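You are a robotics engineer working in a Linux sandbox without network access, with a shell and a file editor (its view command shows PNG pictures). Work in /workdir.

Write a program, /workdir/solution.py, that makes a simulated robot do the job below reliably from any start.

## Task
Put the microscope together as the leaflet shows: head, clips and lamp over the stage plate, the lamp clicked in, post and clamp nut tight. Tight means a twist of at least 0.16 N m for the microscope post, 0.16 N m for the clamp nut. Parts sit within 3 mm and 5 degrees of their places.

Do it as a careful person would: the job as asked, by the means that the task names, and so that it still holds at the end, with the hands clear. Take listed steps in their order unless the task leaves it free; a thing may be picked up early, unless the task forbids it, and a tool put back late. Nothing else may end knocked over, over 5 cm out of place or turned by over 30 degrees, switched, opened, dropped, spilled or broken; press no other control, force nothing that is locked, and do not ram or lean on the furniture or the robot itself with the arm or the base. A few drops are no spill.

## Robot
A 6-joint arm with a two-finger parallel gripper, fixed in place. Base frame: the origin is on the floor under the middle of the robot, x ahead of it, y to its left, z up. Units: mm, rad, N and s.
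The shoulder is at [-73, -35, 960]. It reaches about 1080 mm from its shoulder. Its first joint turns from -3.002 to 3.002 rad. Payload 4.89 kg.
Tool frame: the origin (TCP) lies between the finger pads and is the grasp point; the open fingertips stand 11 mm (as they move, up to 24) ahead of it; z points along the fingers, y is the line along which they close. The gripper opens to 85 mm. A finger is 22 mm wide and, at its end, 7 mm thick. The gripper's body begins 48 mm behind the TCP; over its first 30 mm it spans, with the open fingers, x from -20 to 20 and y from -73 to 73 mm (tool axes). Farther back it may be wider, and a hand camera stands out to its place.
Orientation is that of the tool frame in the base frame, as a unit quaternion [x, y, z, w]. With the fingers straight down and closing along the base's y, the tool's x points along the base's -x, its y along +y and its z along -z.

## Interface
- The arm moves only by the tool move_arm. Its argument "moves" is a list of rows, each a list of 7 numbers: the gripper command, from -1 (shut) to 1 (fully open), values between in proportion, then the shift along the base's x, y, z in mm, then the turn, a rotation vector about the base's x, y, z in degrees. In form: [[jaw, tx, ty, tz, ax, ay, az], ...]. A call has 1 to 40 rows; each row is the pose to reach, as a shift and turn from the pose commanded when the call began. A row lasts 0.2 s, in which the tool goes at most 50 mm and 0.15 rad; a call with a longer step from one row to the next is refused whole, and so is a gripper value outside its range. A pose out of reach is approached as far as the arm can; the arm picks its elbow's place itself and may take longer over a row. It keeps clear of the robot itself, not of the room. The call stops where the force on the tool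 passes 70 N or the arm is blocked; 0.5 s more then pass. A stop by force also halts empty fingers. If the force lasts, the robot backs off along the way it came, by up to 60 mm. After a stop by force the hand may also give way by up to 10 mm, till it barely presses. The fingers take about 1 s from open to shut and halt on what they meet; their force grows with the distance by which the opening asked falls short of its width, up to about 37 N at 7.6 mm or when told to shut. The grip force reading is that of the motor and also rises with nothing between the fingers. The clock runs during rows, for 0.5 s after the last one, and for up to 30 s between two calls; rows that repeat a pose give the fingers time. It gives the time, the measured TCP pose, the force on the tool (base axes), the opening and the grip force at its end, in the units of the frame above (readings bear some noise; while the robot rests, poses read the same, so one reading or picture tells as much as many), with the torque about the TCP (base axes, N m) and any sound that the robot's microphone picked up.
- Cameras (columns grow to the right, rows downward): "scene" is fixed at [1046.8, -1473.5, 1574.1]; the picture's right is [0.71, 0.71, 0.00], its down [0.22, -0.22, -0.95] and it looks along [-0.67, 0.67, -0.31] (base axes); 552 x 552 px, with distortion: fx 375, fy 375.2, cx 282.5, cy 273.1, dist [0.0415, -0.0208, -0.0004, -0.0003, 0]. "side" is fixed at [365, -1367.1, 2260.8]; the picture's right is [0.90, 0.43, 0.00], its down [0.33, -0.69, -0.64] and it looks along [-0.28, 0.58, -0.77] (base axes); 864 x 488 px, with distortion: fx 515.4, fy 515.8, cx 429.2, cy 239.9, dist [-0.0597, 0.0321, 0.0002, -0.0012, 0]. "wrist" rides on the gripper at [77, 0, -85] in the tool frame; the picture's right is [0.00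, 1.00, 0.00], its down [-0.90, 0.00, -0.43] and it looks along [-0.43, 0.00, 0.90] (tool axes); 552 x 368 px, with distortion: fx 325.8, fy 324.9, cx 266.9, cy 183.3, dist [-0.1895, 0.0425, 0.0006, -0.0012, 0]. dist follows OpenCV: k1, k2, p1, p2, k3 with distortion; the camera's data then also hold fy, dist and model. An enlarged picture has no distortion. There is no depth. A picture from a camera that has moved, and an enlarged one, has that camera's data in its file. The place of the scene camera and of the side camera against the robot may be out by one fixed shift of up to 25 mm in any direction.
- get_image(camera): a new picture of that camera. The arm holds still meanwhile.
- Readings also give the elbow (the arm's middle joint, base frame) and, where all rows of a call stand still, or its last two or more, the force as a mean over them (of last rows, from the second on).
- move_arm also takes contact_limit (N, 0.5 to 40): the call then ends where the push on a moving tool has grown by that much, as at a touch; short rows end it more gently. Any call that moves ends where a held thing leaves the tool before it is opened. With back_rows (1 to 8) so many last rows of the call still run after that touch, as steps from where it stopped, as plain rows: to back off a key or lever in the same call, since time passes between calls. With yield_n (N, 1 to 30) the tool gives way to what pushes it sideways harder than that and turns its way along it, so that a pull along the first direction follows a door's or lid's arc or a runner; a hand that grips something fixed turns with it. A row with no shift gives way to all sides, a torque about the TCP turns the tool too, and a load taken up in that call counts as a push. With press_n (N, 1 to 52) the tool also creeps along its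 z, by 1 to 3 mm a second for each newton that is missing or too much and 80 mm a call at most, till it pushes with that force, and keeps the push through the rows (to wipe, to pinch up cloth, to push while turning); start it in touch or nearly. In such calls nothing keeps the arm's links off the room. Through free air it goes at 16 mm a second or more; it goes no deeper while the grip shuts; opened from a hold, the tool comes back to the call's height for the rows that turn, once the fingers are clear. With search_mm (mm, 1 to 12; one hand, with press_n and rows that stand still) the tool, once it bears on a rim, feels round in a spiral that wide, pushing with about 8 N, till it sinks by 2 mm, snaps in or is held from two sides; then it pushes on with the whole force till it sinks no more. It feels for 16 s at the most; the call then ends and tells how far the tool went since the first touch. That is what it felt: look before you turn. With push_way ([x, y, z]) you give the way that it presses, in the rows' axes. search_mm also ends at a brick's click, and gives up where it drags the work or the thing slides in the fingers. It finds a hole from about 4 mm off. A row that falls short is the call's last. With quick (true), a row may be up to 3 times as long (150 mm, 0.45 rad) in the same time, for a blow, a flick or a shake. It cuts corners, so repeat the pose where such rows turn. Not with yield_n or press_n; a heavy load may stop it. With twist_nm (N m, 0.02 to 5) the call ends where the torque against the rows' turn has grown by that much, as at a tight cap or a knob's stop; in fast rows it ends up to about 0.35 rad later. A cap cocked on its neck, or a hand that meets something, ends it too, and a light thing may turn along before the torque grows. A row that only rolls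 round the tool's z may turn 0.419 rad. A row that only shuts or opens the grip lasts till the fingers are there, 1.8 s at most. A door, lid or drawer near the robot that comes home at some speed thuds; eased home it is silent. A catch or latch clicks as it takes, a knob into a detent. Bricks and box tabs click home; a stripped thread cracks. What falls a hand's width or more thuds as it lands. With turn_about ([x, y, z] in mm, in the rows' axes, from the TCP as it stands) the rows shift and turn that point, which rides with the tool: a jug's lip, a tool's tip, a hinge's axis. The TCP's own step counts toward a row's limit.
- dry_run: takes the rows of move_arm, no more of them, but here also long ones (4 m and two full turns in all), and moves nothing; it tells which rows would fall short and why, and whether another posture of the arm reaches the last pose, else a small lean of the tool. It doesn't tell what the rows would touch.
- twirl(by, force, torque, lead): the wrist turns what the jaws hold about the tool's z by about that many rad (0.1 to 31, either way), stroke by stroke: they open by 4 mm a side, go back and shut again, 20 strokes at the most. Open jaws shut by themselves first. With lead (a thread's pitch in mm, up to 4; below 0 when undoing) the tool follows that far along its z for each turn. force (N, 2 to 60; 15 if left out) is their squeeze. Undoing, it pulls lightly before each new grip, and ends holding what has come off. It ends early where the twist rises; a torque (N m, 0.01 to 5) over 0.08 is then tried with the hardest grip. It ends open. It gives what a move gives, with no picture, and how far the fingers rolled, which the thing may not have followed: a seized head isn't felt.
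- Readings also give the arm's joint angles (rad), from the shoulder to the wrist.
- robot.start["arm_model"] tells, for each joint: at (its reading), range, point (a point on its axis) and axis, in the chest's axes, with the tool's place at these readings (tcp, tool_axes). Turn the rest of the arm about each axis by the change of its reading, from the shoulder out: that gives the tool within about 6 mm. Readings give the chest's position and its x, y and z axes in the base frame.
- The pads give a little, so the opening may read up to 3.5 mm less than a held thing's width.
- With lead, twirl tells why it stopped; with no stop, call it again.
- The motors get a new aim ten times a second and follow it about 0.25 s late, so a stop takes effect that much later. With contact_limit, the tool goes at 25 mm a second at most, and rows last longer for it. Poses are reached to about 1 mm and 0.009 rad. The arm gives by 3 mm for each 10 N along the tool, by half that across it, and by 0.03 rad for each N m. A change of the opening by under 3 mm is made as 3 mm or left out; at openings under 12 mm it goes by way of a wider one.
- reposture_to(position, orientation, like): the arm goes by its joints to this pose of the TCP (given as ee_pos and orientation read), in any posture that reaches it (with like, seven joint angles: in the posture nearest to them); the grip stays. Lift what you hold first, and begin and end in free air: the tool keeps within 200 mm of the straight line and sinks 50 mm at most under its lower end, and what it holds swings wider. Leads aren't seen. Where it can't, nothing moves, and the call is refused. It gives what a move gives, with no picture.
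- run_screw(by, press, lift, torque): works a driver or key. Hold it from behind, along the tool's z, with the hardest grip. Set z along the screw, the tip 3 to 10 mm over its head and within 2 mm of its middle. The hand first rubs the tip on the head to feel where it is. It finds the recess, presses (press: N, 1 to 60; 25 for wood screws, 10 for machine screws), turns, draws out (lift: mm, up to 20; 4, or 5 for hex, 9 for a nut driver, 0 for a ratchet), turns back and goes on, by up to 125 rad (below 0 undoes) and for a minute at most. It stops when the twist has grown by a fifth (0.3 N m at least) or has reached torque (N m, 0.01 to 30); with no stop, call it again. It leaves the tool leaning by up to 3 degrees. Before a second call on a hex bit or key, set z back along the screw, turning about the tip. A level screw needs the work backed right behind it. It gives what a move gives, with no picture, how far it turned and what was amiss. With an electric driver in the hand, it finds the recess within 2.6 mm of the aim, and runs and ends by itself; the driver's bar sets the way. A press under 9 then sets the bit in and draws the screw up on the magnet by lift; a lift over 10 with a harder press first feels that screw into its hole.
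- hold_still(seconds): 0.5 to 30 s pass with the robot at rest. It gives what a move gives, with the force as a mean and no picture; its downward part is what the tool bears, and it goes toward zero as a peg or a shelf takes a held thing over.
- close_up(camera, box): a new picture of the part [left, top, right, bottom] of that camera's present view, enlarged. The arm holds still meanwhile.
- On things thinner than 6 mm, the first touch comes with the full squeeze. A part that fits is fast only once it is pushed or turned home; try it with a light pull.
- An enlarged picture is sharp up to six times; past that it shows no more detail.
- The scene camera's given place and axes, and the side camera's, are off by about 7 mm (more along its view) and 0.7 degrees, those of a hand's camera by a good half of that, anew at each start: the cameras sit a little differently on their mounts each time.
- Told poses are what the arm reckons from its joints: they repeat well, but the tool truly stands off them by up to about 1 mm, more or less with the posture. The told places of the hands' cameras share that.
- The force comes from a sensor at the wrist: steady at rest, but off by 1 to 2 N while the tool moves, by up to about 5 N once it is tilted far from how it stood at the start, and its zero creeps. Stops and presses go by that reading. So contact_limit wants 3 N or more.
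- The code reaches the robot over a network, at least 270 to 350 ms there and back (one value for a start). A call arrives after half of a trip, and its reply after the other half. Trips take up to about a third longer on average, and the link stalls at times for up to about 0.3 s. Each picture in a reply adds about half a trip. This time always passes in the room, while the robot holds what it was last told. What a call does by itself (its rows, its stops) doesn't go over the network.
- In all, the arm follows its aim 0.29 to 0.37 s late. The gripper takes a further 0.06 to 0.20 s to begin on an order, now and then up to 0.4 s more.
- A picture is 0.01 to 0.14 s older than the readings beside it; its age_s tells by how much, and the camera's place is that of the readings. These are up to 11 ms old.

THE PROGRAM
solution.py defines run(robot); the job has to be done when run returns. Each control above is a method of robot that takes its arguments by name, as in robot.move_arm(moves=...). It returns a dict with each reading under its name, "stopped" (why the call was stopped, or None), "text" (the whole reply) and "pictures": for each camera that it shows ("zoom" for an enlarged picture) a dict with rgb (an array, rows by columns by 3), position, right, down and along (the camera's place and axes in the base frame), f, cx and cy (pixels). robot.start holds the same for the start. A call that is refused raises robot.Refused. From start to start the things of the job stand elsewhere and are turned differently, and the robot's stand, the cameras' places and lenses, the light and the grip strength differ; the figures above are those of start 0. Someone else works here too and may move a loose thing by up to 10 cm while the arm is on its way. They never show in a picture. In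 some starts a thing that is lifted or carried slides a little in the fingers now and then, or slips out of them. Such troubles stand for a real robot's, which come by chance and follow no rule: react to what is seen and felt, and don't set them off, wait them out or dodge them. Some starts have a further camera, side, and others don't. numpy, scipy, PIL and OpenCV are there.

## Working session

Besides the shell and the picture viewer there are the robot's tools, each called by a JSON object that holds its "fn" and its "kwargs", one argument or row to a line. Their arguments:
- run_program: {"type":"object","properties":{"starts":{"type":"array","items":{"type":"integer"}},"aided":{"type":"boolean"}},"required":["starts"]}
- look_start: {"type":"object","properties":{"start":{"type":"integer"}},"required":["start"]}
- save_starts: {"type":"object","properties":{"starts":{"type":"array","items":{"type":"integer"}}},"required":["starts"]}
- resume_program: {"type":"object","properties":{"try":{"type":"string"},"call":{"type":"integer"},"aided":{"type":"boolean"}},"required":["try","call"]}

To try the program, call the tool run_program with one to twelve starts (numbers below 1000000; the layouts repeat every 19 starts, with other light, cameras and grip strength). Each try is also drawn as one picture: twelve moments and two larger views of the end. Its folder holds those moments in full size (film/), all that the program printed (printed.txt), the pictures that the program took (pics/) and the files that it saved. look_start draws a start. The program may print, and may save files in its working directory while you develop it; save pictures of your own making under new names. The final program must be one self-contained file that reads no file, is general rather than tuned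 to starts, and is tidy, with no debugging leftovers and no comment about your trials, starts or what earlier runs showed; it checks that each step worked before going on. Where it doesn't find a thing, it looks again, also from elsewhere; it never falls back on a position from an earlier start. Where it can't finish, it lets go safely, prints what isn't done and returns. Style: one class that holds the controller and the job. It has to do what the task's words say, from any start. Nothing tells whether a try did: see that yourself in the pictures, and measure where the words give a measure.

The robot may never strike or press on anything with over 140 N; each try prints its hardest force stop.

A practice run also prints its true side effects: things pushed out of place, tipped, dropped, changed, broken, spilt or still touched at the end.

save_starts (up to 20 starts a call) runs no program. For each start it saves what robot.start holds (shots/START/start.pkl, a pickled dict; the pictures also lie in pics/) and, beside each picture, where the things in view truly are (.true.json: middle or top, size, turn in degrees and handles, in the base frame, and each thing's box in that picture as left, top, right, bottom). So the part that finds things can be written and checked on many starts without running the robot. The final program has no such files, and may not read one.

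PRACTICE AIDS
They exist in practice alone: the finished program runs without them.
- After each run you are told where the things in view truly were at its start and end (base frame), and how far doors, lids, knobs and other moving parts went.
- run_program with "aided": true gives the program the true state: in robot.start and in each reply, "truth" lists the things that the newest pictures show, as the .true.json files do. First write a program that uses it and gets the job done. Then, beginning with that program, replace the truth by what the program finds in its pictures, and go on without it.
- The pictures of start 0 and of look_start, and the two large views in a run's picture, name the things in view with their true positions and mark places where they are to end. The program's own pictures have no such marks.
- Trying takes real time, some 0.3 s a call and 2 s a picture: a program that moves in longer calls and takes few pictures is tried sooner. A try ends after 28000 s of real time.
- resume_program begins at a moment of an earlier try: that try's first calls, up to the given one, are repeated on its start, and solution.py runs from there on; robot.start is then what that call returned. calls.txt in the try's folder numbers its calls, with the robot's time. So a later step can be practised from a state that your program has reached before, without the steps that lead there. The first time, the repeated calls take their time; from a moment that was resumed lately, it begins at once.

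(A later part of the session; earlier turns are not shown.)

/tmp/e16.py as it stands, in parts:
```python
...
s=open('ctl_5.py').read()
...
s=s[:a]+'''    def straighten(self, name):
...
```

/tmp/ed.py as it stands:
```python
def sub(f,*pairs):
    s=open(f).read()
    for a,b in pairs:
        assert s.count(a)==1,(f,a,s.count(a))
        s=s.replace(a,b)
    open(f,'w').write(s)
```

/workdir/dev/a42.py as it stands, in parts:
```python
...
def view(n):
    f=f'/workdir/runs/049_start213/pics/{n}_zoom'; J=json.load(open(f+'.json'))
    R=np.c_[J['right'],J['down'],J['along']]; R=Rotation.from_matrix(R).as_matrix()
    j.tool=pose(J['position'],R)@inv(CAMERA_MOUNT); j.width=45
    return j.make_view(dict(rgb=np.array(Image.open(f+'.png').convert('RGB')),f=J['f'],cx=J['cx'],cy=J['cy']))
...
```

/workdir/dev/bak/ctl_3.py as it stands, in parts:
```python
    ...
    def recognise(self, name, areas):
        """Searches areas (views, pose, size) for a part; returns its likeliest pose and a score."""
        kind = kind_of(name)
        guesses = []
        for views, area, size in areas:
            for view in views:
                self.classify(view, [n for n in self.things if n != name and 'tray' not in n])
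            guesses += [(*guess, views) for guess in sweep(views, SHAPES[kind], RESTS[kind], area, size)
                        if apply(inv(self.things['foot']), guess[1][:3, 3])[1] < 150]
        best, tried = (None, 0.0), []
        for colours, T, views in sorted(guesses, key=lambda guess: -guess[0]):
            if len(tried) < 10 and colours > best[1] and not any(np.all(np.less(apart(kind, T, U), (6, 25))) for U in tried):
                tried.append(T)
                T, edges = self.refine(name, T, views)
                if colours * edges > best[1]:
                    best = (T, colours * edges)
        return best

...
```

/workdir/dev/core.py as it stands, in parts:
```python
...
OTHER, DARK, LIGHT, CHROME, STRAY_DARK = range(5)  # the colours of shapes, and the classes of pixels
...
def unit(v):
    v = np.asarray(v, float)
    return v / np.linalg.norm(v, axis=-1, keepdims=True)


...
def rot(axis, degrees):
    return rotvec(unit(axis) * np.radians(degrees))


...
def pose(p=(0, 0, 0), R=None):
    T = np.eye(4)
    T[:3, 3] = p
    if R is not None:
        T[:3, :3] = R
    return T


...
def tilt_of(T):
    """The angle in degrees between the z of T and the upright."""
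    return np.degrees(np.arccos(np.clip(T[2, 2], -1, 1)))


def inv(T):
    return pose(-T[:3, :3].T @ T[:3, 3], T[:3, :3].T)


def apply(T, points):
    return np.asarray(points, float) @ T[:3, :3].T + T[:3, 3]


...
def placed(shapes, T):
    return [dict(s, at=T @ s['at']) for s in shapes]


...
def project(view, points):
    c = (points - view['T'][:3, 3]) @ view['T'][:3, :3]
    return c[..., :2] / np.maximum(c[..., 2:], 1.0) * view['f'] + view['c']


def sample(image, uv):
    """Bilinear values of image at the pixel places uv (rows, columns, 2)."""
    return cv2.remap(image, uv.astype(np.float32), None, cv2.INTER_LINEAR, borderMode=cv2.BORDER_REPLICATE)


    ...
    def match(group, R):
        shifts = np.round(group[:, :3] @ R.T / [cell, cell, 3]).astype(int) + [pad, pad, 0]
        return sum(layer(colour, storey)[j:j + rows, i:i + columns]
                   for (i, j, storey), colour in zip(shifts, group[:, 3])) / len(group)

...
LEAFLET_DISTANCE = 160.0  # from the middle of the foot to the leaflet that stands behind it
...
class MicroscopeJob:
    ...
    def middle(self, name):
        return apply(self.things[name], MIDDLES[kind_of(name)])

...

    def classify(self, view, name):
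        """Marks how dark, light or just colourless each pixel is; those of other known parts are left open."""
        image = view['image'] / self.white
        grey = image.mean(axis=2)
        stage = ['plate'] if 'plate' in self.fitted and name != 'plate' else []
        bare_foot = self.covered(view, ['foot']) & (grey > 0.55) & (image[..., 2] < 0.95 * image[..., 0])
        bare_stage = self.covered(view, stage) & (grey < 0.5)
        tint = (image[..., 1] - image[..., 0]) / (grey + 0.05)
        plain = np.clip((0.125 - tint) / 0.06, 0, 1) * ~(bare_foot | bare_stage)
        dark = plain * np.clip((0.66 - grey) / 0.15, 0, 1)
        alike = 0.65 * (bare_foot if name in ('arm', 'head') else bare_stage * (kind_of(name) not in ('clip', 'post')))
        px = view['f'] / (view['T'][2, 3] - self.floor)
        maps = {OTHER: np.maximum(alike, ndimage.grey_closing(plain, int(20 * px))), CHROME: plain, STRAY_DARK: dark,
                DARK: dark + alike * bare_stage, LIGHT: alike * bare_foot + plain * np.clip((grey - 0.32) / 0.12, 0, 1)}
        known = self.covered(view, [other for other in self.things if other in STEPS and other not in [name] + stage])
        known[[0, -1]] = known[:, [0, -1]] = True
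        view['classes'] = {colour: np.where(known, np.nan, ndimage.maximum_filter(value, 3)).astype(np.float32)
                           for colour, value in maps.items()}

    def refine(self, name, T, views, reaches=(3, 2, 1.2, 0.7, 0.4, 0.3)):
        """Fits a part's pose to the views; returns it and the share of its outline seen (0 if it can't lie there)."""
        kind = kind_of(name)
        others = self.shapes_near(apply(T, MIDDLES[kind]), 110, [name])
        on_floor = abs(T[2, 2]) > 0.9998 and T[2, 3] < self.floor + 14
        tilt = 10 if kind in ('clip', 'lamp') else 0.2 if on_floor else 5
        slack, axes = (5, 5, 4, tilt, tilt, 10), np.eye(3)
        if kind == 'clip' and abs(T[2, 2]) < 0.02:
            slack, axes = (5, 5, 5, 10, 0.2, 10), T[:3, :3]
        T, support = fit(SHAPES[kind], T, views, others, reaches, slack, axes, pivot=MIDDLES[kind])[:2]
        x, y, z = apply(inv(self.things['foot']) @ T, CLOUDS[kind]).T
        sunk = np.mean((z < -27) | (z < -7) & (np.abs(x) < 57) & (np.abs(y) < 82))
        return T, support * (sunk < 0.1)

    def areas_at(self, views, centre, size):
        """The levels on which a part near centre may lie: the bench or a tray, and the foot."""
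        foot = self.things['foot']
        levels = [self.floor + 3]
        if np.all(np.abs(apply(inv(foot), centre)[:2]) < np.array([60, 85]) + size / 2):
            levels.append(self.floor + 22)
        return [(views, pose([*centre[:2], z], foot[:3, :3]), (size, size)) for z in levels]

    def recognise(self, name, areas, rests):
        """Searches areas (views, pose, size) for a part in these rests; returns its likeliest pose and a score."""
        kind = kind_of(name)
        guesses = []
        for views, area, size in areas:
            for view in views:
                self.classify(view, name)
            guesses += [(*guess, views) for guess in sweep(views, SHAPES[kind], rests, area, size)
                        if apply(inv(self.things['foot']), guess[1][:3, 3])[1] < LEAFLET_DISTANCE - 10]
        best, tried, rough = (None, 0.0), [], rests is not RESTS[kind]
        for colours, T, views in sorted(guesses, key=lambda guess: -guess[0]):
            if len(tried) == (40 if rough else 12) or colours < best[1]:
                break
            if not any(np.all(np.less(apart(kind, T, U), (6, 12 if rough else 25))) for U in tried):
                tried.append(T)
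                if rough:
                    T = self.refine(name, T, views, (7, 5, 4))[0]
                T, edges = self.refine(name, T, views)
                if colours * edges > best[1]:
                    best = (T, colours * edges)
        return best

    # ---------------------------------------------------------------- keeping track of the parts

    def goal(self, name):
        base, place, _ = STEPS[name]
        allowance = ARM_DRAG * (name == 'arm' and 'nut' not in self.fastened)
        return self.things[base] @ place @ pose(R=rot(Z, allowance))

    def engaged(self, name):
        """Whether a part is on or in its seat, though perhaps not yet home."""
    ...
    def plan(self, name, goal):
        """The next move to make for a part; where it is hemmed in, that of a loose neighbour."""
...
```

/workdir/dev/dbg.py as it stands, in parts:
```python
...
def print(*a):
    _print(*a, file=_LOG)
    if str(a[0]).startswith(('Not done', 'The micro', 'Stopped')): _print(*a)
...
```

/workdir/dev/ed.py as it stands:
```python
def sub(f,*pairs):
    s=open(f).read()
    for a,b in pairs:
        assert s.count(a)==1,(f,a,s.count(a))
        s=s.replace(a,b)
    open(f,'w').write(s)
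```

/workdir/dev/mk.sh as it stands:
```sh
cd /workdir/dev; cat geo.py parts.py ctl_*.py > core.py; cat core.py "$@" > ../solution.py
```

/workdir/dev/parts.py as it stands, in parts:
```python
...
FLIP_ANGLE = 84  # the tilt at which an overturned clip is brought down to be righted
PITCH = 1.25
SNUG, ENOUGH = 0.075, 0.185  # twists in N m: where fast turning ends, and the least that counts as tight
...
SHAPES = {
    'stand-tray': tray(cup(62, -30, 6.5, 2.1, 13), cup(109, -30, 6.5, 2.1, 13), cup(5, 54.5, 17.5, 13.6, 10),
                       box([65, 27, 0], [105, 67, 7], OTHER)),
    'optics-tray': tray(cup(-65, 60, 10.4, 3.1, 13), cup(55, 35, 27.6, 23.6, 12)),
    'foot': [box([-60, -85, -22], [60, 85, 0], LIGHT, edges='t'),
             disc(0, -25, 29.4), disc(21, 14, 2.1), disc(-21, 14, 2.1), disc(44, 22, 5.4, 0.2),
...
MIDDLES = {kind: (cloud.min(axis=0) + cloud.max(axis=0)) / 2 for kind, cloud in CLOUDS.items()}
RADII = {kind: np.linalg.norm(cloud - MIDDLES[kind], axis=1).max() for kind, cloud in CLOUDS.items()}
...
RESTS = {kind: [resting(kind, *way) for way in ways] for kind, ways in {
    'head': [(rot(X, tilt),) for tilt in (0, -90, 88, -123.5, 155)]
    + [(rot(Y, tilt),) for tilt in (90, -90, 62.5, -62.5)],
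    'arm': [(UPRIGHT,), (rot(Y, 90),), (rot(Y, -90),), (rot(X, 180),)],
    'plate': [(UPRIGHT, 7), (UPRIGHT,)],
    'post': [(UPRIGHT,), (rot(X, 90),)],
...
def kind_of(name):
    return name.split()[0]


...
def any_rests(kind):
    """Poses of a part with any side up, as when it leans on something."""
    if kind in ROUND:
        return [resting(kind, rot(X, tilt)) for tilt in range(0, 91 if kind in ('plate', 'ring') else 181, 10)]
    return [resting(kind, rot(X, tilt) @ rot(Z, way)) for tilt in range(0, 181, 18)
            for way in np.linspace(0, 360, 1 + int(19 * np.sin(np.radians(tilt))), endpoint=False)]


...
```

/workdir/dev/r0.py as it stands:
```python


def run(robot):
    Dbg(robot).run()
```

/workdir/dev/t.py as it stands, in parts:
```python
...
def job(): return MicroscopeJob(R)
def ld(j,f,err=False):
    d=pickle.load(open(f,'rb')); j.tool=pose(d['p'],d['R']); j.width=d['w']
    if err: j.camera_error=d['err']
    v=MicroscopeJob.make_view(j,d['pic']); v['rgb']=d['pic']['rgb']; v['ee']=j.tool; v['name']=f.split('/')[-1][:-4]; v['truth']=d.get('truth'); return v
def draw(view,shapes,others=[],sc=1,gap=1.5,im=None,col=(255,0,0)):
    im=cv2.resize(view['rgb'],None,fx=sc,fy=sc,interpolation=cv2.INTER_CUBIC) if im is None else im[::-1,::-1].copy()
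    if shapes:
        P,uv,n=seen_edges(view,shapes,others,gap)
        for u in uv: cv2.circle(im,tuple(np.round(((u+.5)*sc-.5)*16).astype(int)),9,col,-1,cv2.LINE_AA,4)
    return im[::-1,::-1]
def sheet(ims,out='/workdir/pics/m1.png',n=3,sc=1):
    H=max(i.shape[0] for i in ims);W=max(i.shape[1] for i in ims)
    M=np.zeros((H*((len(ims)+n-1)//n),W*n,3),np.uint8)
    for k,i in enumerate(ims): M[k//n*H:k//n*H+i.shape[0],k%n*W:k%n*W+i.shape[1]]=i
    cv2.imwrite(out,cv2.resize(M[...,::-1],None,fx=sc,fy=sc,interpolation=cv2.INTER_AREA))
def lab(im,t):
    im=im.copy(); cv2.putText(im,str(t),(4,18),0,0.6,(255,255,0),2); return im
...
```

View /workdir/pics/m1.png

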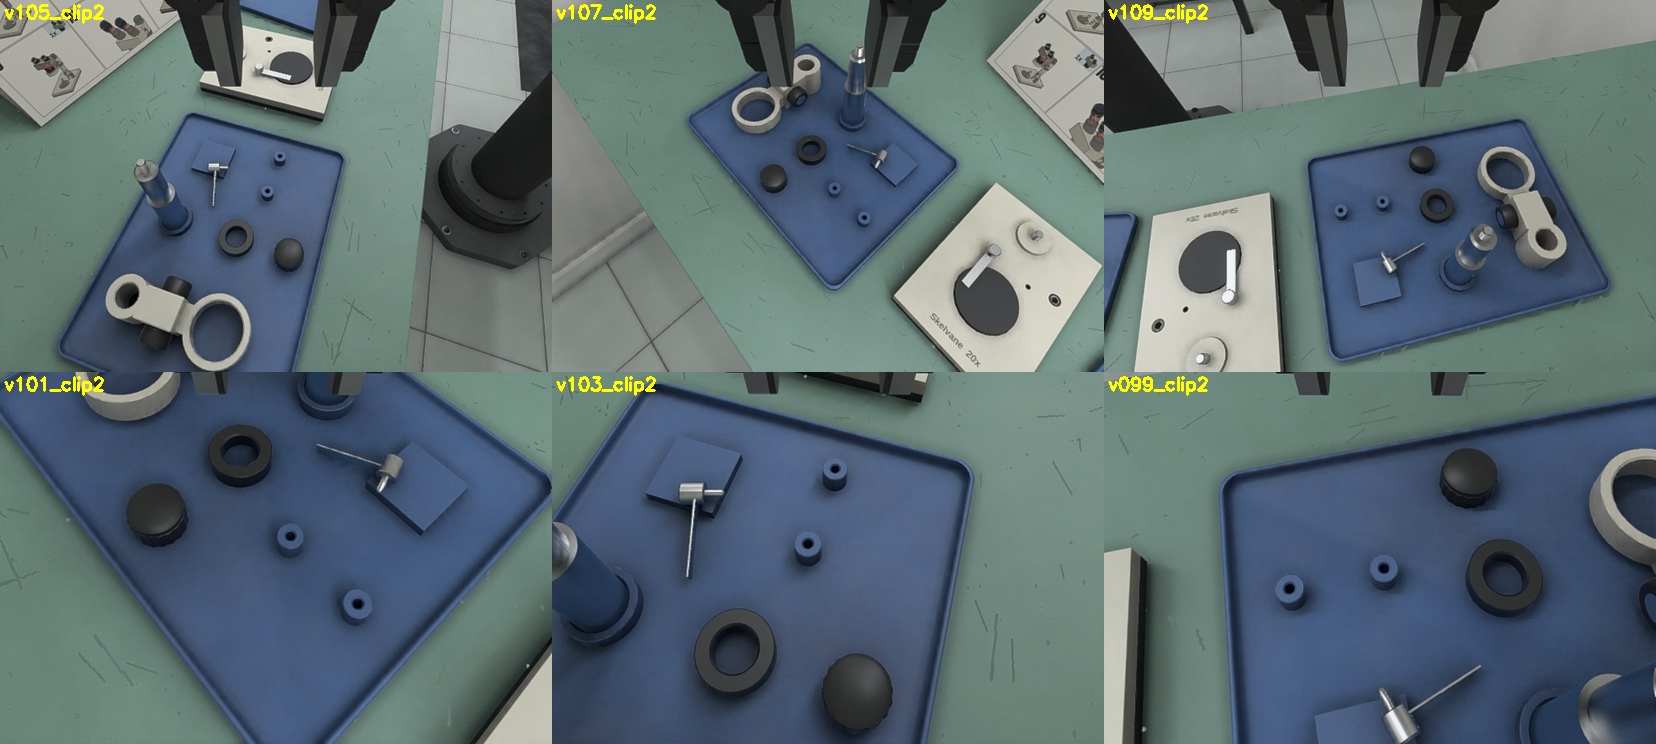

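```bash
cd /workdir/runs; python3 - <<'E'
import glob,re,collections,numpy as np
S=collections.defaultdict(list); srch=[]
for f in sorted(glob.glob('0[3-5]*/log.txt')):
    L=open(f).read().split('\n')
    for i,l in enumerate(L):
        m=re.match(r'\[(\d+)\] measure (\w+)(?: \d)? ([\d.]+) (.*)',l)
        if m and 'GOAL' not in l:
            nxt=' '.join(L[i+1:i+8])
            ok=('shut '+m[2]) in nxt
            t=re.search(r'tilt (\d+)',l); 
            if ok: S[m[2]].append(float(m[3]))
        m=re.match(r'\[(\d+)\] search (\w+)(?: \d)? ([\d.]+) (.*)',l)
        if m and i+1<len(L) and 'measure' in L[i+1]:
            nxt=' '.join(L[i+2:i+9]); srch.append((m[2],float(m[3]),float(re.search(r' (\d\.\d\d) ',L[i+1])[1]),('shut '+m[2]) in nxt, f[:12]))
for k,v in S.items(): print(k,len(v),np.sort(v)[:14],np.median(v))
for k in sorted({s[0] for s in srch}):
    print(k,'TRUE',[(s[1],s[2]) for s in srch if s[0]==k and s[3]])
    print(k,'other',sorted([(s[2],s[1]) for s in srch if s[0]==k and not s[3]])[::-1][:14])
E
grep -c "has been moved" 04[4]*/log.txt 056*/log.txt | grep -v ":0"; grep -l "slipped" 044*/log.txt 056*/log.txt
```

```text
plate 72 [0.61 0.75 0.76 0.76 0.77 0.77 0.77 0.77 0.78 0.78 0.78 0.79 0.79 0.79] 0.82
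clip 178 [0.   0.05 0.45 0.56 0.61 0.62 0.63 0.63 0.63 0.64 0.65 0.68 0.68 0.69] 0.85
lamp 118 [0.13 0.34 0.49 0.5  0.51 0.51 0.52 0.52 0.52 0.52 0.52 0.53 0.53 0.54] 0.615
post 95 [0.46 0.49 0.65 0.71 0.71 0.72 0.74 0.75 0.76 0.76 0.77 0.77 0.78 0.78] 0.83
ring 83 [0.05 0.7  0.8  0.81 0.81 0.83 0.83 0.83 0.84 0.84 0.84 0.84 0.85 0.85] 0.87
arm 87 [0.67 0.67 0.68 0.69 0.69 0.69 0.7  0.7  0.7  0.71 0.71 0.71 0.71 0.71] 0.74
nut 104 [0.   0.   0.01 0.02 0.62 0.65 0.68 0.72 0.72 0.73 0.73 0.74 0.74 0.74] 0.84
head 74 [0.66 0.66 0.69 0.69 0.69 0.7  0.7  0.7  0.7  0.71 0.71 0.71 0.71 0.71] 0.74
eyepiece 151 [0.01 0.02 0.25 0.6  0.61 0.65 0.69 0.73 0.74 0.74 0.77 0.8  0.84 0.84] 0.91
arm TRUE [(0.49, 0.73), (0.42, 0.69), (0.43, 0.67), (0.53, 0.74), (0.57, 0.75), (0.21, 0.78), (0.49, 0.75), (0.6, 0.77), (0.55, 0.76), (0.43, 0.76), (0.48, 0.74)]
arm other [(0.77, 0.35), (0.6, 0.47)]
clip TRUE [(0.65, 0.87), (0.29, 0.83), (0.65, 0.87), (0.51, 0.74), (0.36, 0.74), (0.44, 0.72), (0.41, 0.56), (0.39, 0.78), (0.17, 0.7), (0.28, 0.63), (0.68, 0.77)]
clip other [(0.78, 0.58), (0.7, 0.42), (0.67, 0.41), (0.65, 0.23), (0.62, 0.42), (0.6, 0.44), (0.6, 0.15), (0.53, 0.28), (0.51, 0.35), (0.5, 0.3), (0.5, 0.15), (0.48, 0.37), (0.47, 0.22), (0.46, 0.31)]
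eyepiece TRUE [(0.83, 0.9), (0.39, 0.6), (0.67, 0.88), (0.38, 0.61), (0.73, 0.89), (0.66, 0.74), (0.2, 0.25), (0.54, 0.77), (0.51, 0.8)]
eyepiece other [(0.69, 0.58), (0.25, 0.14), (0.25, 0.14), (0.24, 0.14), (0.24, 0.14), (0.19, 0.13), (0.18, 0.14), (0.18, 0.14), (0.18, 0.14), (0.18, 0.13), (0.17, 0.14), (0.16, 0.14), (0.13, 0.15), (0.12, 0.14)]
head TRUE [(0.63, 0.82), (0.68, 0.85), (0.16, 0.71), (0.66, 0.74), (0.16, 0.84), (0.14, 0.78), (0.53, 0.72)]
head other [(0.82, 0.15)]
lamp TRUE [(0.25, 0.75), (0.58, 0.71), (0.15, 0.13), (0.38, 0.85), (0.56, 0.72), (0.57, 0.55), (0.56, 0.54), (0.55, 0.72), (0.37, 0.72), (0.19, 0.34), (0.2, 0.7), (0.57, 0.67), (0.19, 0.74), (0.45, 0.6), (0.31, 0.78)]
lamp other [(0.69, 0.59), (0.63, 0.33), (0.53, 0.2), (0.45, 0.18), (0.42, 0.2), (0.38, 0.16)]
nut TRUE [(0.63, 0.8), (0.64, 0.74), (0.58, 0.73), (0.44, 0.62), (0.42, 0.86), (0.39, 0.78), (0.35, 0.81), (0.74, 0.86), (0.67, 0.87)]
nut other [(0.37, 0.49), (0.35, 0.42), (0.34, 0.43), (0.31, 0.17), (0.3, 0.16), (0.28, 0.24), (0.21, 0.23), (0.21, 0.14), (0.19, 0.22)]
plate TRUE [(0.86, 0.87), (0.55, 0.89), (0.75, 0.78), (0.82, 0.87), (0.5, 0.9)]
plate other [(0.87, 0.81), (0.8, 0.71), (0.59, 0.34)]
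post TRUE [(0.42, 0.81), (0.67, 0.81), (0.68, 0.83), (0.41, 0.81), (0.27, 0.81), (0.61, 0.84), (0.32, 0.46), (0.21, 0.49), (0.36, 0.65)]
post other [(0.39, 0.13), (0.38, 0.15), (0.37, 0.14), (0.36, 0.25), (0.36, 0.13), (0.34, 0.21), (0.34, 0.19), (0.33, 0.18), (0.32, 0.17), (0.32, 0.14), (0.31, 0.13), (0.27, 0.17), (0.26, 0.15), (0.24, 0.15)]
ring TRUE [(0.69, 0.85), (0.28, 0.7), (0.69, 0.91), (0.75, 0.97), (0.63, 0.88), (0.62, 0.87), (0.59, 0.9), (0.63, 0.89), (0.66, 0.88)]
ring other [(0.9, 0.51)]
044_start206/log.txt:1
056_start225/log.txt:3
044_start211/log.txt
056_start228/log.txt
```

```bash
cd /workdir/dev; cat > a44.py <<'E'
from t import *
j=job(); run='/workdir/runs/056_start225/'
def load(n):
    f=glob.glob(run+f'v{n:03d}*.pkl')[0]; D=pickle.load(open(f,'rb')); v=ld(j,f,True)
    j.things=dict(D['things']); j.white=D['white']; j.floor=D['floor']; j.done=D['done']; j.fitted=set(D['done']); return v
vs=[load(n) for n in (99,101,103)]
j.things.pop('clip 2',None)
c=np.array([603,520,753.])
for rests in (RESTS['clip'],any_rests('clip')):
    t=time.time(); T,s=j.recognise('clip 2',j.areas_at(vs,c,64),rests); print(len(rests),s,time.time()-t, T is not None and (apply(T,MIDDLES['clip']),tilt_of(T),T[2,:3]))
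    if T is not None: print(j.refine('clip 2',T,vs)[1])
j.things['clip 2']=T
try:
    g=j.plan('clip 2',j.goal('clip 2')); print(g['aim'],g['cost'],g['width'])
except Trouble as e: print(e)
sheet([lab(draw(v,placed(SHAPES['clip'],T),v['hand'],gap=2),v['name']) for v in vs])
E
python3 a44.py; sed -n '/def survey/,$p' ctl_2.py
```

```text
5 0.0 0.3030986785888672 False
128 0.20104439737719168 7.701960563659668 (array([609.  , 512.06, 769.94]), np.float64(110.3279102841802), array([-0.43, -0.84, -0.35]))
0.3878090977668762
floor 7.352743831302935 0.8
    def survey(self):
        """Looks over the trays beside the foot and finds the parts."""
        areas = []
        for x in (0, -250, 250):
            overview = self.look(apply(self.things['foot'], [[x - 400, 0, 0], [x + 400, 0, 0]]), 1, 560)[0]
            for patch in self.blue_patches(overview):
                if all(np.linalg.norm((patch - area[1])[:3, 3]) > 150 for area in areas):
                    views = self.look(apply(patch, [[-120, -85, 0], [120, 85, 40]]), 3, 420)
                    kind, T = self.fit_tray(patch, views)
                    self.things[kind] = T
                    areas.append((views, T, (300, 230)))
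            if len(areas) >= len(TRAYS):
                break
        for name in PARTS:
            T, score = self.recognise(name, areas, RESTS[kind_of(name)])
            self.note('survey', name, score, T)
            if score > 0.3:
                self.things[name] = T
            elif T is not None:
                self.last_seen[name] = apply(T, MIDDLES[kind_of(name)])
```

```bash
cd /workdir/dev; cat > a45.py <<'E'
from t import *
j=job(); run='/workdir/runs/056_start225/'
def load(n):
    f=glob.glob(run+f'v{n:03d}*.pkl')[0]; D=pickle.load(open(f,'rb')); v=ld(j,f,True)
    j.things=dict(D['things']); j.white=D['white']; j.floor=D['floor']; j.done=D['done']; j.fitted=set(D['done']); return v
vs=[load(n) for n in (99,101,103)]; wide=[load(n) for n in (105,107,109)]
j.things.pop('clip 2',None)
c=np.array([602,526,753.]); best=(None,0)
for side in (90,-90):
  for yaw_ in range(0,360,10):
    R=rot(Z,yaw_)@rot(X,11)@rot(Y,side)
    if R[2,1]<0: R=rot(Z,yaw_)@rot(X,-11)@rot(Y,side)
    T=pose(c,R)@pose(-MIDDLES['clip'])
    T=j.refine('clip 2',T,vs,(7,5,4))[0]; T,s=j.refine('clip 2',T,vs)
    if s>best[1]: best=(T,s)
T=best[0]; print(best[1],apply(T,MIDDLES['clip']),T[2,:3],j.floor); pickle.dump(T,open('/tmp/T225.pkl','wb'))
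ims=[lab(draw(v,placed(SHAPES['clip'],T),v['hand'],gap=2),v['name']) for v in vs]
for v in vs: j.classify(v,'clip 2')
ims+=[np.dstack([np.nan_to_num(v['classes'][k],nan=.3)*255 for k in (CHROME,LIGHT,OTHER)]).astype(np.uint8)[::-1,::-1] for v in vs]
sheet(ims)
E
python3 a45.py
```

```text
0.7088222503662109 [602.11 525.68 752.47] [0.98 0.2  0.07] 739.3942458271664
```

View /workdir/pics/m1.png

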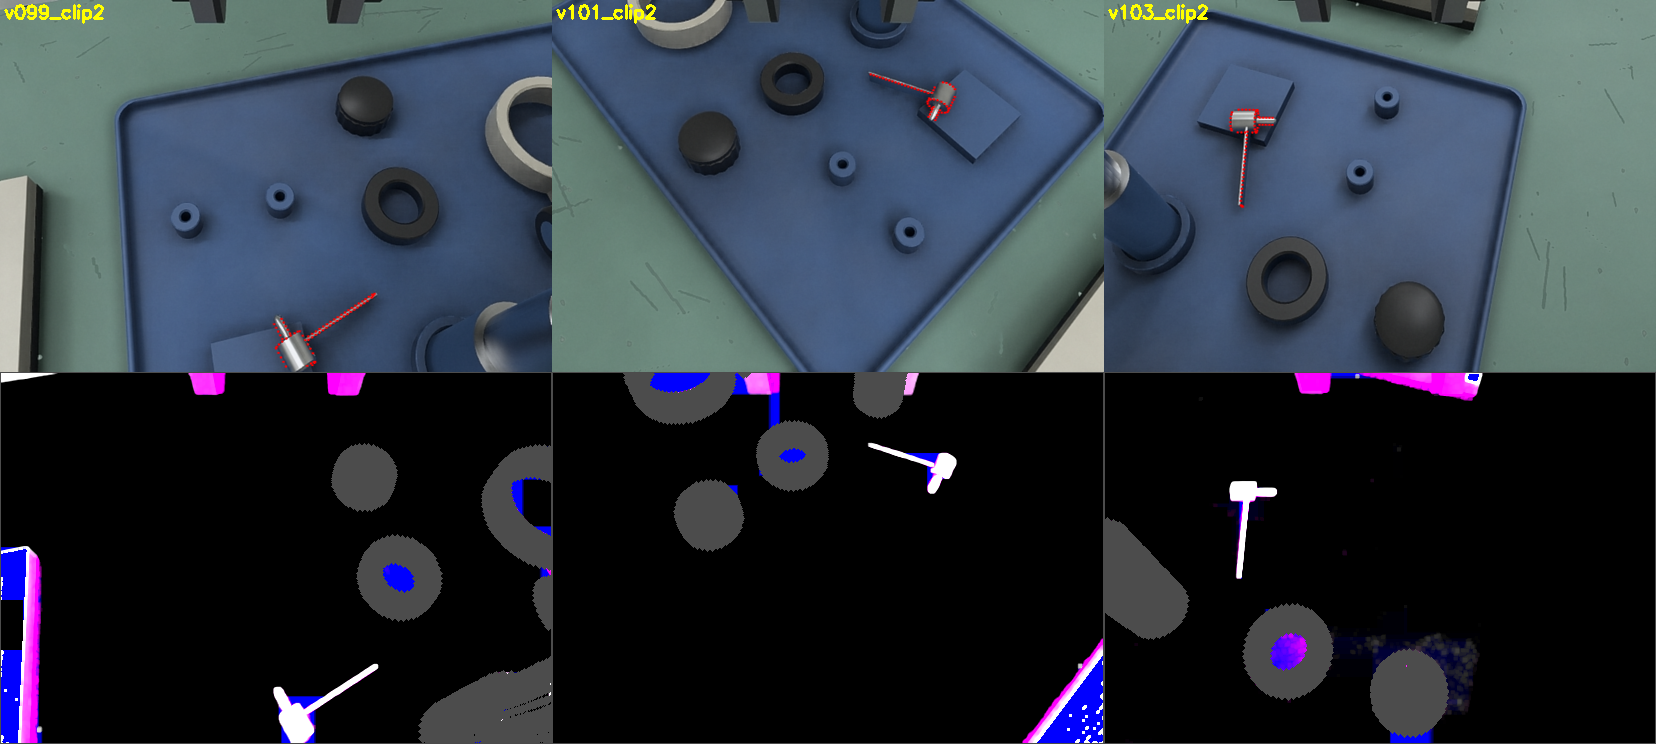

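```bash
cd /workdir/dev; cat > /tmp/e18.py <<'E'
from ed import sub
sub('ctl_3.py', ("""        view['classes'] = {colour: np.where(known, np.nan, ndimage.maximum_filter(value, 3)).astype(np.float32)
""", """        spread = max(3, int(SPREAD * px) | 1) if kind_of(name) == 'clip' else 3
        view['classes'] = {colour: np.where(known, np.nan, ndimage.maximum_filter(value, spread)).astype(np.float32)
"""),
("""    # ---------------------------------------------------------------- keeping track""", '''    def strays(self, name, views, area, size):
        """The likeliest places on the area where the classified views agree on something that is no known part."""
        x, y = np.meshgrid(*[np.arange(-size / 2, size / 2, 2.0)] * 2)
        layers = []
        for height in (8, 14, 22):
            points = apply(area, np.dstack([x, y, np.full(x.shape, height)]))
            seen = np.array([sample(view['classes'][CHROME], project(view, points)) for view in views])
            layers.append(np.where(np.isfinite(seen).sum(axis=0) > 1, np.fmin.reduce(seen), 0))
        radius = RADII[kind_of(name)]
        solid = ndimage.uniform_filter(layers, (1, 5, 5)).max(axis=0)
        bulk = ndimage.gaussian_filter(solid, radius / 6)
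        u, v, _ = np.moveaxis(apply(inv(self.things['foot']), points), 2, 0)
        possible = (v < LEAFLET_DISTANCE - 10) & ((np.abs(u) > 72) | (np.abs(v) > 97))
        alone = ndimage.uniform_filter(solid, int(radius) + 25) < 0.25
        peaks = (bulk == ndimage.maximum_filter(bulk, int(radius))) & (ndimage.maximum_filter(solid, 9) > 0.6)
        return points[peaks & possible & alone][np.argsort(-bulk[peaks & possible & alone])[:2]]

    # ---------------------------------------------------------------- keeping track'''))
sub('parts.py', ("PITCH = 1.25", "SPREAD = 4\nPITCH = 1.25"))
E
PYTHONPATH=. python3 /tmp/e18.py; sh mk.sh dbg.py r0.py; cat > a46.py <<'E'
import core
from t import *
j=job(); run='/workdir/runs/056_start225/'
def load(n):
    f=glob.glob(run+f'v{n:03d}*.pkl')[0]; D=pickle.load(open(f,'rb')); v=ld(j,f,True)
    j.things=dict(D['things']); j.white=D['white']; j.floor=D['floor']; j.done=D['done']; j.fitted=set(D['done']); return v
vs=[load(n) for n in (99,101,103)]; wide=[load(n) for n in (105,107,109)]
j.things.pop('clip 2',None)
c=np.array([603,520,753.])
for sp in (0,3,4,5,6):
  core.SPREAD=sp
  for views,cc,size,rests in ((vs,c,64,RESTS['clip']),(vs,c,64,any_rests('clip')),(wide,np.array([534,518,750.]),280,RESTS['clip']),(wide,c,64,any_rests('clip'))):
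    t=time.time(); T,s=j.recognise('clip 2',j.areas_at(views,cc,size),rests); print(sp,size,len(rests),round(s,2),round(time.time()-t,1), T is not None and (apply(T,MIDDLES['clip']),T[2,:3],round(j.refine('clip 2',T,views)[1],2)))
core.SPREAD=4
for n in (109,125,141,147,163,193,209,242,258,274):
    views=[load(k) for k in (n-4,n-2,n)]
    A=np.zeros((3,3));b=np.zeros(3)
    for v in views:
        j.classify(v,'clip 2')
        d=unit(v['T'][:3,:3]@np.r_[(np.array([276,184])-v['c'])/v['f'],1]); P=np.eye(3)-np.outer(d,d); A+=P; b+=P@v['T'][:3,3]
    cc=np.linalg.solve(A,b); area=pose([*cc[:2],j.floor],j.things['foot'][:3,:3])
    print(n,cc,j.strays('clip 2',views,area,280).round().tolist())
E
python3 a46.py
```

```text
0 64 5 0.0 0.3 False
0 64 128 0.2 7.0 (array([609.  , 512.06, 769.94]), array([-0.43, -0.84, -0.35]), np.float64(0.39))
0 280 5 0.2 1.8 (array([532.61, 402.57, 746.91]), array([ 1.  ,  0.09, -0.  ]), np.float64(0.0))
0 64 128 0.31 6.9 (array([607.72, 507.35, 767.02]), array([-0.06, -0.99, -0.12]), np.float64(0.69))
3 64 5 0.22 0.3 (array([603.53, 524.02, 750.99]), array([ 1.  ,  0.07, -0.  ]), np.float64(0.51))
3 64 128 0.27 7.2 (array([602.33, 526.34, 753.56]), array([0.99, 0.1 , 0.07]), np.float64(0.63))
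3 280 5 0.2 1.8 (array([532.61, 402.57, 746.91]), array([ 1.  ,  0.09, -0.  ]), np.float64(0.0))
3 64 128 0.31 7.2 (array([607.72, 507.35, 767.02]), array([-0.06, -0.99, -0.12]), np.float64(0.69))
4 64 5 0.26 0.5 (array([603.73, 526.08, 750.22]), array([ 1.  ,  0.02, -0.  ]), np.float64(0.52))
4 64 128 0.4 6.9 (array([602.23, 526.26, 753.49]), array([0.99, 0.08, 0.07]), np.float64(0.64))
4 280 5 0.2 1.8 (array([532.61, 402.57, 746.91]), array([ 1.  ,  0.09, -0.  ]), np.float64(0.0))
4 64 128 0.31 7.1 (array([607.72, 507.35, 767.02]), array([-0.06, -0.99, -0.12]), np.float64(0.69))
5 64 5 0.31 0.9 (array([603.73, 526.08, 750.22]), array([ 1.  ,  0.02, -0.  ]), np.float64(0.52))
5 64 128 0.48 8.2 (array([602.11, 525.67, 752.48]), array([0.98, 0.2 , 0.07]), np.float64(0.71))
5 280 5 0.27 2.0 (array([607.56, 527.84, 749.32]), array([-1.  ,  0.01, -0.  ]), np.float64(0.58))
5 64 128 0.33 8.0 (array([608.17, 510.34, 763.17]), array([-0.05, -0.98, -0.21]), np.float64(0.63))
6 64 5 0.35 0.8 (array([603.73, 526.08, 750.22]), array([ 1.  ,  0.02, -0.  ]), np.float64(0.52))
6 64 128 0.52 7.9 (array([603.69, 526.03, 751.35]), array([0.9 , 0.16, 0.41]), np.float64(0.64))
6 280 5 0.27 1.6 (array([607.56, 527.84, 749.32]), array([-1.  ,  0.01, -0.  ]), np.float64(0.58))
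6 64 128 0.33 4.8 (array([608.17, 510.34, 763.17]), array([-0.05, -0.98, -0.21]), np.float64(0.63))
109 [535.18 517.79 771.39] [[609.0, 510.0, 761.0]]
125 [486.01 569.71 771.04] [[610.0, 510.0, 761.0]]
141 [636.16 570.88 766.38] [[610.0, 509.0, 761.0]]
147 [485.35 339.71 769.2 ] []
163 [635.63 339.09 771.61] []
193 [742.41 187.21 770.95] []
209 [635.11 109.46 771.05] []
242 [728.23 140.74 770.33] []
258 [634.97 110.61 770.45] []
274 [635.43 340.48 770.15] []
```

```bash
cd /workdir/dev; cat > /tmp/e19.py <<'E'
from ed import sub
sub('ctl_3.py', ("""        spread = max(3, int(SPREAD * px) | 1) if kind_of(name) == 'clip' else 3
""", """        spread = max(3, int(spread * px) | 1)
"""), ("def classify(self, view, name):", "def classify(self, view, name, spread):"),
("Marks how dark, light or just colourless each pixel is; those of other known parts are left open.", "Marks how dark, light or colourless the picture is within spread mm of each pixel; known parts stay open."),
("""        kind = kind_of(name)
        guesses = []
""", """        kind, rough = kind_of(name), rests is not RESTS[kind_of(name)]
        guesses = []
"""),
("self.classify(view, name)", "self.classify(view, name, SPREAD * rough)"),
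("best, tried, rough = (None, 0.0), [], rests is not RESTS[kind]", "best, tried = (None, 0.0), []"))
E
PYTHONPATH=. python3 /tmp/e19.py; sh mk.sh dbg.py r0.py; cat > a47.py <<'E'
import core, re, sys
from t import *
j=job()
def load(run,n):
    f=glob.glob(run+f'v{n:03d}_*.pkl')[0]; D=pickle.load(open(f,'rb')); v=ld(j,f,True)
    j.things=dict(D['things']); j.white=D['white']; j.floor=D['floor']; j.done=D['done']; j.fitted=set(D['done']); j.held=None; return v
cases=[]
for f in sorted(glob.glob('/workdir/runs/0[3-5]*/log.txt')):
    L=[l for l in open(f).read().split('\n') if l.startswith('[')]
    for a,l,b in zip(L,L[1:],L[2:]):
        m=re.match(r'\[(\d+)\] measure (\w+(?: \d)?) ([\d.]+) .* at \[(.*)\] tilt (\d+)',l)
        if m and float(m[3])>0.55 and int(m[1])-int(a[1:a.index(']')]) in (10,14) and b.split()[1]=='plan':
            cases.append((f[:-7],int(m[1]),m[2],float(m[3]),np.array(m[4].split(),float),int(m[5])))
print(len(cases))
for run,n,name,s0,c,tilt in cases[int(sys.argv[1])::2]:
    try: vs=[load(run,k) for k in (n-4,n-2,n)]
    except Exception as e: continue
    if np.linalg.norm(vs[0]['T'][:3,3]-c)<245: continue
    out=[]
    for sp in (0,5):
        core.SPREAD=sp; t=time.time()
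        T,s=j.recognise(name,j.areas_at(vs,j.middle(name),64),any_rests(kind_of(name)))
        out.append('none' if T is None else f'{s:.2f}/{j.refine(name,T,vs)[1]:.2f} d={np.linalg.norm(apply(T,MIDDLES[kind_of(name)])-c):.0f} tilt {tilt_of(T):.0f} {time.time()-t:.0f}s')
    print(run.split('/')[-2],n,name,s0,tilt,out,flush=True)
E
(timeout 560 python3 a47.py 0 > /tmp/o0.txt &  timeout 560 python3 a47.py 1 > /tmp/o1.txt; wait); cat /tmp/o0.txt /tmp/o1.txt
```

```text
46
041_start137 170 lamp 0.75 90 ['0.47/0.73 d=0 tilt 90 10s', '0.58/0.73 d=0 tilt 90 10s']
042_start57 514 ring 0.7 13 ['0.43/0.62 d=0 tilt 14 2s', '0.55/0.64 d=1 tilt 16 2s']
042_start65 65 plate 0.89 19 ['0.68/0.88 d=1 tilt 18 2s', '0.63/0.87 d=1 tilt 18 2s']
042_start67 400 post 0.81 100 ['0.46/0.81 d=0 tilt 100 1s', '0.64/0.81 d=0 tilt 100 1s']
043_start125 443 lamp 0.67 90 ['0.36/0.66 d=0 tilt 90 6s', '0.57/0.66 d=0 tilt 90 6s']
043_start57 694 lamp 0.72 100 ['0.43/0.69 d=0 tilt 100 6s', '0.57/0.69 d=0 tilt 100 6s']
043_start59 134 clip 1 0.72 93 ['0.31/0.56 d=2 tilt 89 5s', '0.54/0.64 d=1 tilt 105 5s']
043_start59 193 clip 1 0.59 83 ['0.22/0.63 d=1 tilt 80 5s', '0.55/0.60 d=2 tilt 98 5s']
043_start59 227 clip 1 0.66 84 ['0.25/0.61 d=0 tilt 80 5s', '0.53/0.61 d=0 tilt 80 5s']
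043_start59 303 clip 2 0.6 107 ['0.37/0.63 d=1 tilt 90 5s', '0.48/0.61 d=29 tilt 86 6s']
043_start59 341 clip 2 0.57 106 ['0.34/0.58 d=1 tilt 90 6s', '0.45/0.60 d=28 tilt 83 6s']
043_start59 393 clip 2 0.57 106 ['0.32/0.50 d=17 tilt 85 5s', '0.47/0.61 d=1 tilt 102 6s']
043_start63 132 clip 1 0.68 90 ['0.51/0.81 d=0 tilt 90 9s', '0.56/0.73 d=3 tilt 68 9s']
043_start63 199 clip 1 0.78 91 ['0.54/0.78 d=0 tilt 90 9s', '0.64/0.79 d=0 tilt 91 9s']
043_start63 424 clip 2 0.63 99 ['0.30/0.74 d=1 tilt 99 9s', '0.68/0.80 d=0 tilt 90 9s']
043_start63 650 post 0.81 89 ['0.52/0.78 d=0 tilt 89 2s', '0.63/0.78 d=0 tilt 89 1s']
043_start63 947 nut 0.74 1 ['0.29/0.42 d=2 tilt 48 2s', '0.70/0.80 d=3 tilt 179 2s']
043_start63 1067 nut 0.72 1 ['0.31/0.49 d=1 tilt 25 2s', '0.72/0.79 d=3 tilt 178 2s']
043_start65 65 plate 0.9 17 ['0.74/0.87 d=1 tilt 17 1s', '0.71/0.87 d=1 tilt 17 3s']
043_start65 338 lamp 0.74 90 ['0.52/0.71 d=0 tilt 90 12s', '0.61/0.71 d=0 tilt 90 11s']
043_start67 398 clip 2 0.77 84 ['0.56/0.74 d=1 tilt 90 9s', '0.64/0.78 d=0 tilt 82 9s']
043_start67 814 arm 0.76 14 ['0.48/0.75 d=0 tilt 13 9s', '0.53/0.75 d=0 tilt 13 10s']
46
035_start74 248 ring 0.89 0 ['0.57/0.92 d=0 tilt 0 0s', '0.69/0.93 d=0 tilt 0 0s']
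041_start77 77 clip 1 0.81 1 ['0.60/0.87 d=0 tilt 1 4s', '0.84/0.87 d=0 tilt 1 3s']
042_start63 269 lamp 0.72 90 ['0.55/0.74 d=0 tilt 90 10s', '0.59/0.74 d=0 tilt 90 10s']
042_start65 191 clip 2 0.83 136 ['0.48/0.81 d=0 tilt 136 8s', '0.61/0.81 d=0 tilt 136 8s']
043_start125 316 clip 2 0.74 93 ['0.36/0.77 d=0 tilt 90 3s', '0.65/0.77 d=0 tilt 90 3s']
043_start125 870 nut 0.62 139 ['0.48/0.63 d=0 tilt 138 3s', '0.48/0.63 d=0 tilt 137 3s']
043_start57 1032 nut 0.86 38 ['0.64/0.82 d=0 tilt 38 2s', '0.67/0.82 d=0 tilt 38 2s']
043_start59 165 clip 1 0.56 103 ['0.25/0.64 d=2 tilt 110 5s', '0.54/0.64 d=2 tilt 79 5s']
043_start59 210 clip 1 0.63 84 ['0.23/0.62 d=1 tilt 80 5s', '0.50/0.62 d=1 tilt 80 5s']
043_start59 244 clip 1 0.62 84 ['0.24/0.65 d=3 tilt 80 6s', '0.53/0.65 d=3 tilt 80 6s']
043_start59 322 clip 2 0.57 106 ['0.32/0.54 d=1 tilt 90 6s', '0.50/0.68 d=1 tilt 102 6s']
043_start59 374 clip 2 0.6 102 ['0.33/0.56 d=1 tilt 90 6s', '0.49/0.67 d=0 tilt 99 6s']
043_start59 463 lamp 0.7 59 ['0.35/0.67 d=0 tilt 59 11s', '0.42/0.67 d=0 tilt 59 11s']
043_start63 160 clip 1 0.65 108 ['0.51/0.76 d=1 tilt 90 9s', '0.64/0.75 d=2 tilt 84 9s']
043_start63 253 clip 1 0.7 90 ['0.32/0.77 d=1 tilt 87 7s', '0.60/0.78 d=1 tilt 91 9s']
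043_start63 559 lamp 0.67 90 ['0.43/0.68 d=0 tilt 90 6s', '0.58/0.68 d=0 tilt 90 7s']
043_start63 852 nut 0.78 20 ['0.58/0.81 d=0 tilt 20 3s', '0.72/0.81 d=0 tilt 20 2s']
043_start63 989 nut 0.74 1 ['0.29/0.47 d=2 tilt 26 2s', '0.69/0.81 d=3 tilt 179 2s']
043_start63 1109 nut 0.76 178 ['0.38/0.79 d=1 tilt 168 2s', '0.71/0.77 d=0 tilt 177 2s']
043_start65 215 clip 2 0.71 101 ['0.38/0.78 d=2 tilt 83 9s', '0.63/0.78 d=2 tilt 83 9s']
043_start65 620 nut 0.81 1 ['0.78/0.86 d=0 tilt 1 4s', '0.69/0.86 d=0 tilt 1 4s']
043_start67 516 lamp 0.6 90 ['0.40/0.66 d=0 tilt 91 7s', '0.50/0.66 d=0 tilt 91 8s']
044_start211 214 post 0.65 93 ['0.36/0.65 d=0 tilt 93 2s', '0.52/0.65 d=0 tilt 93 1s']
```

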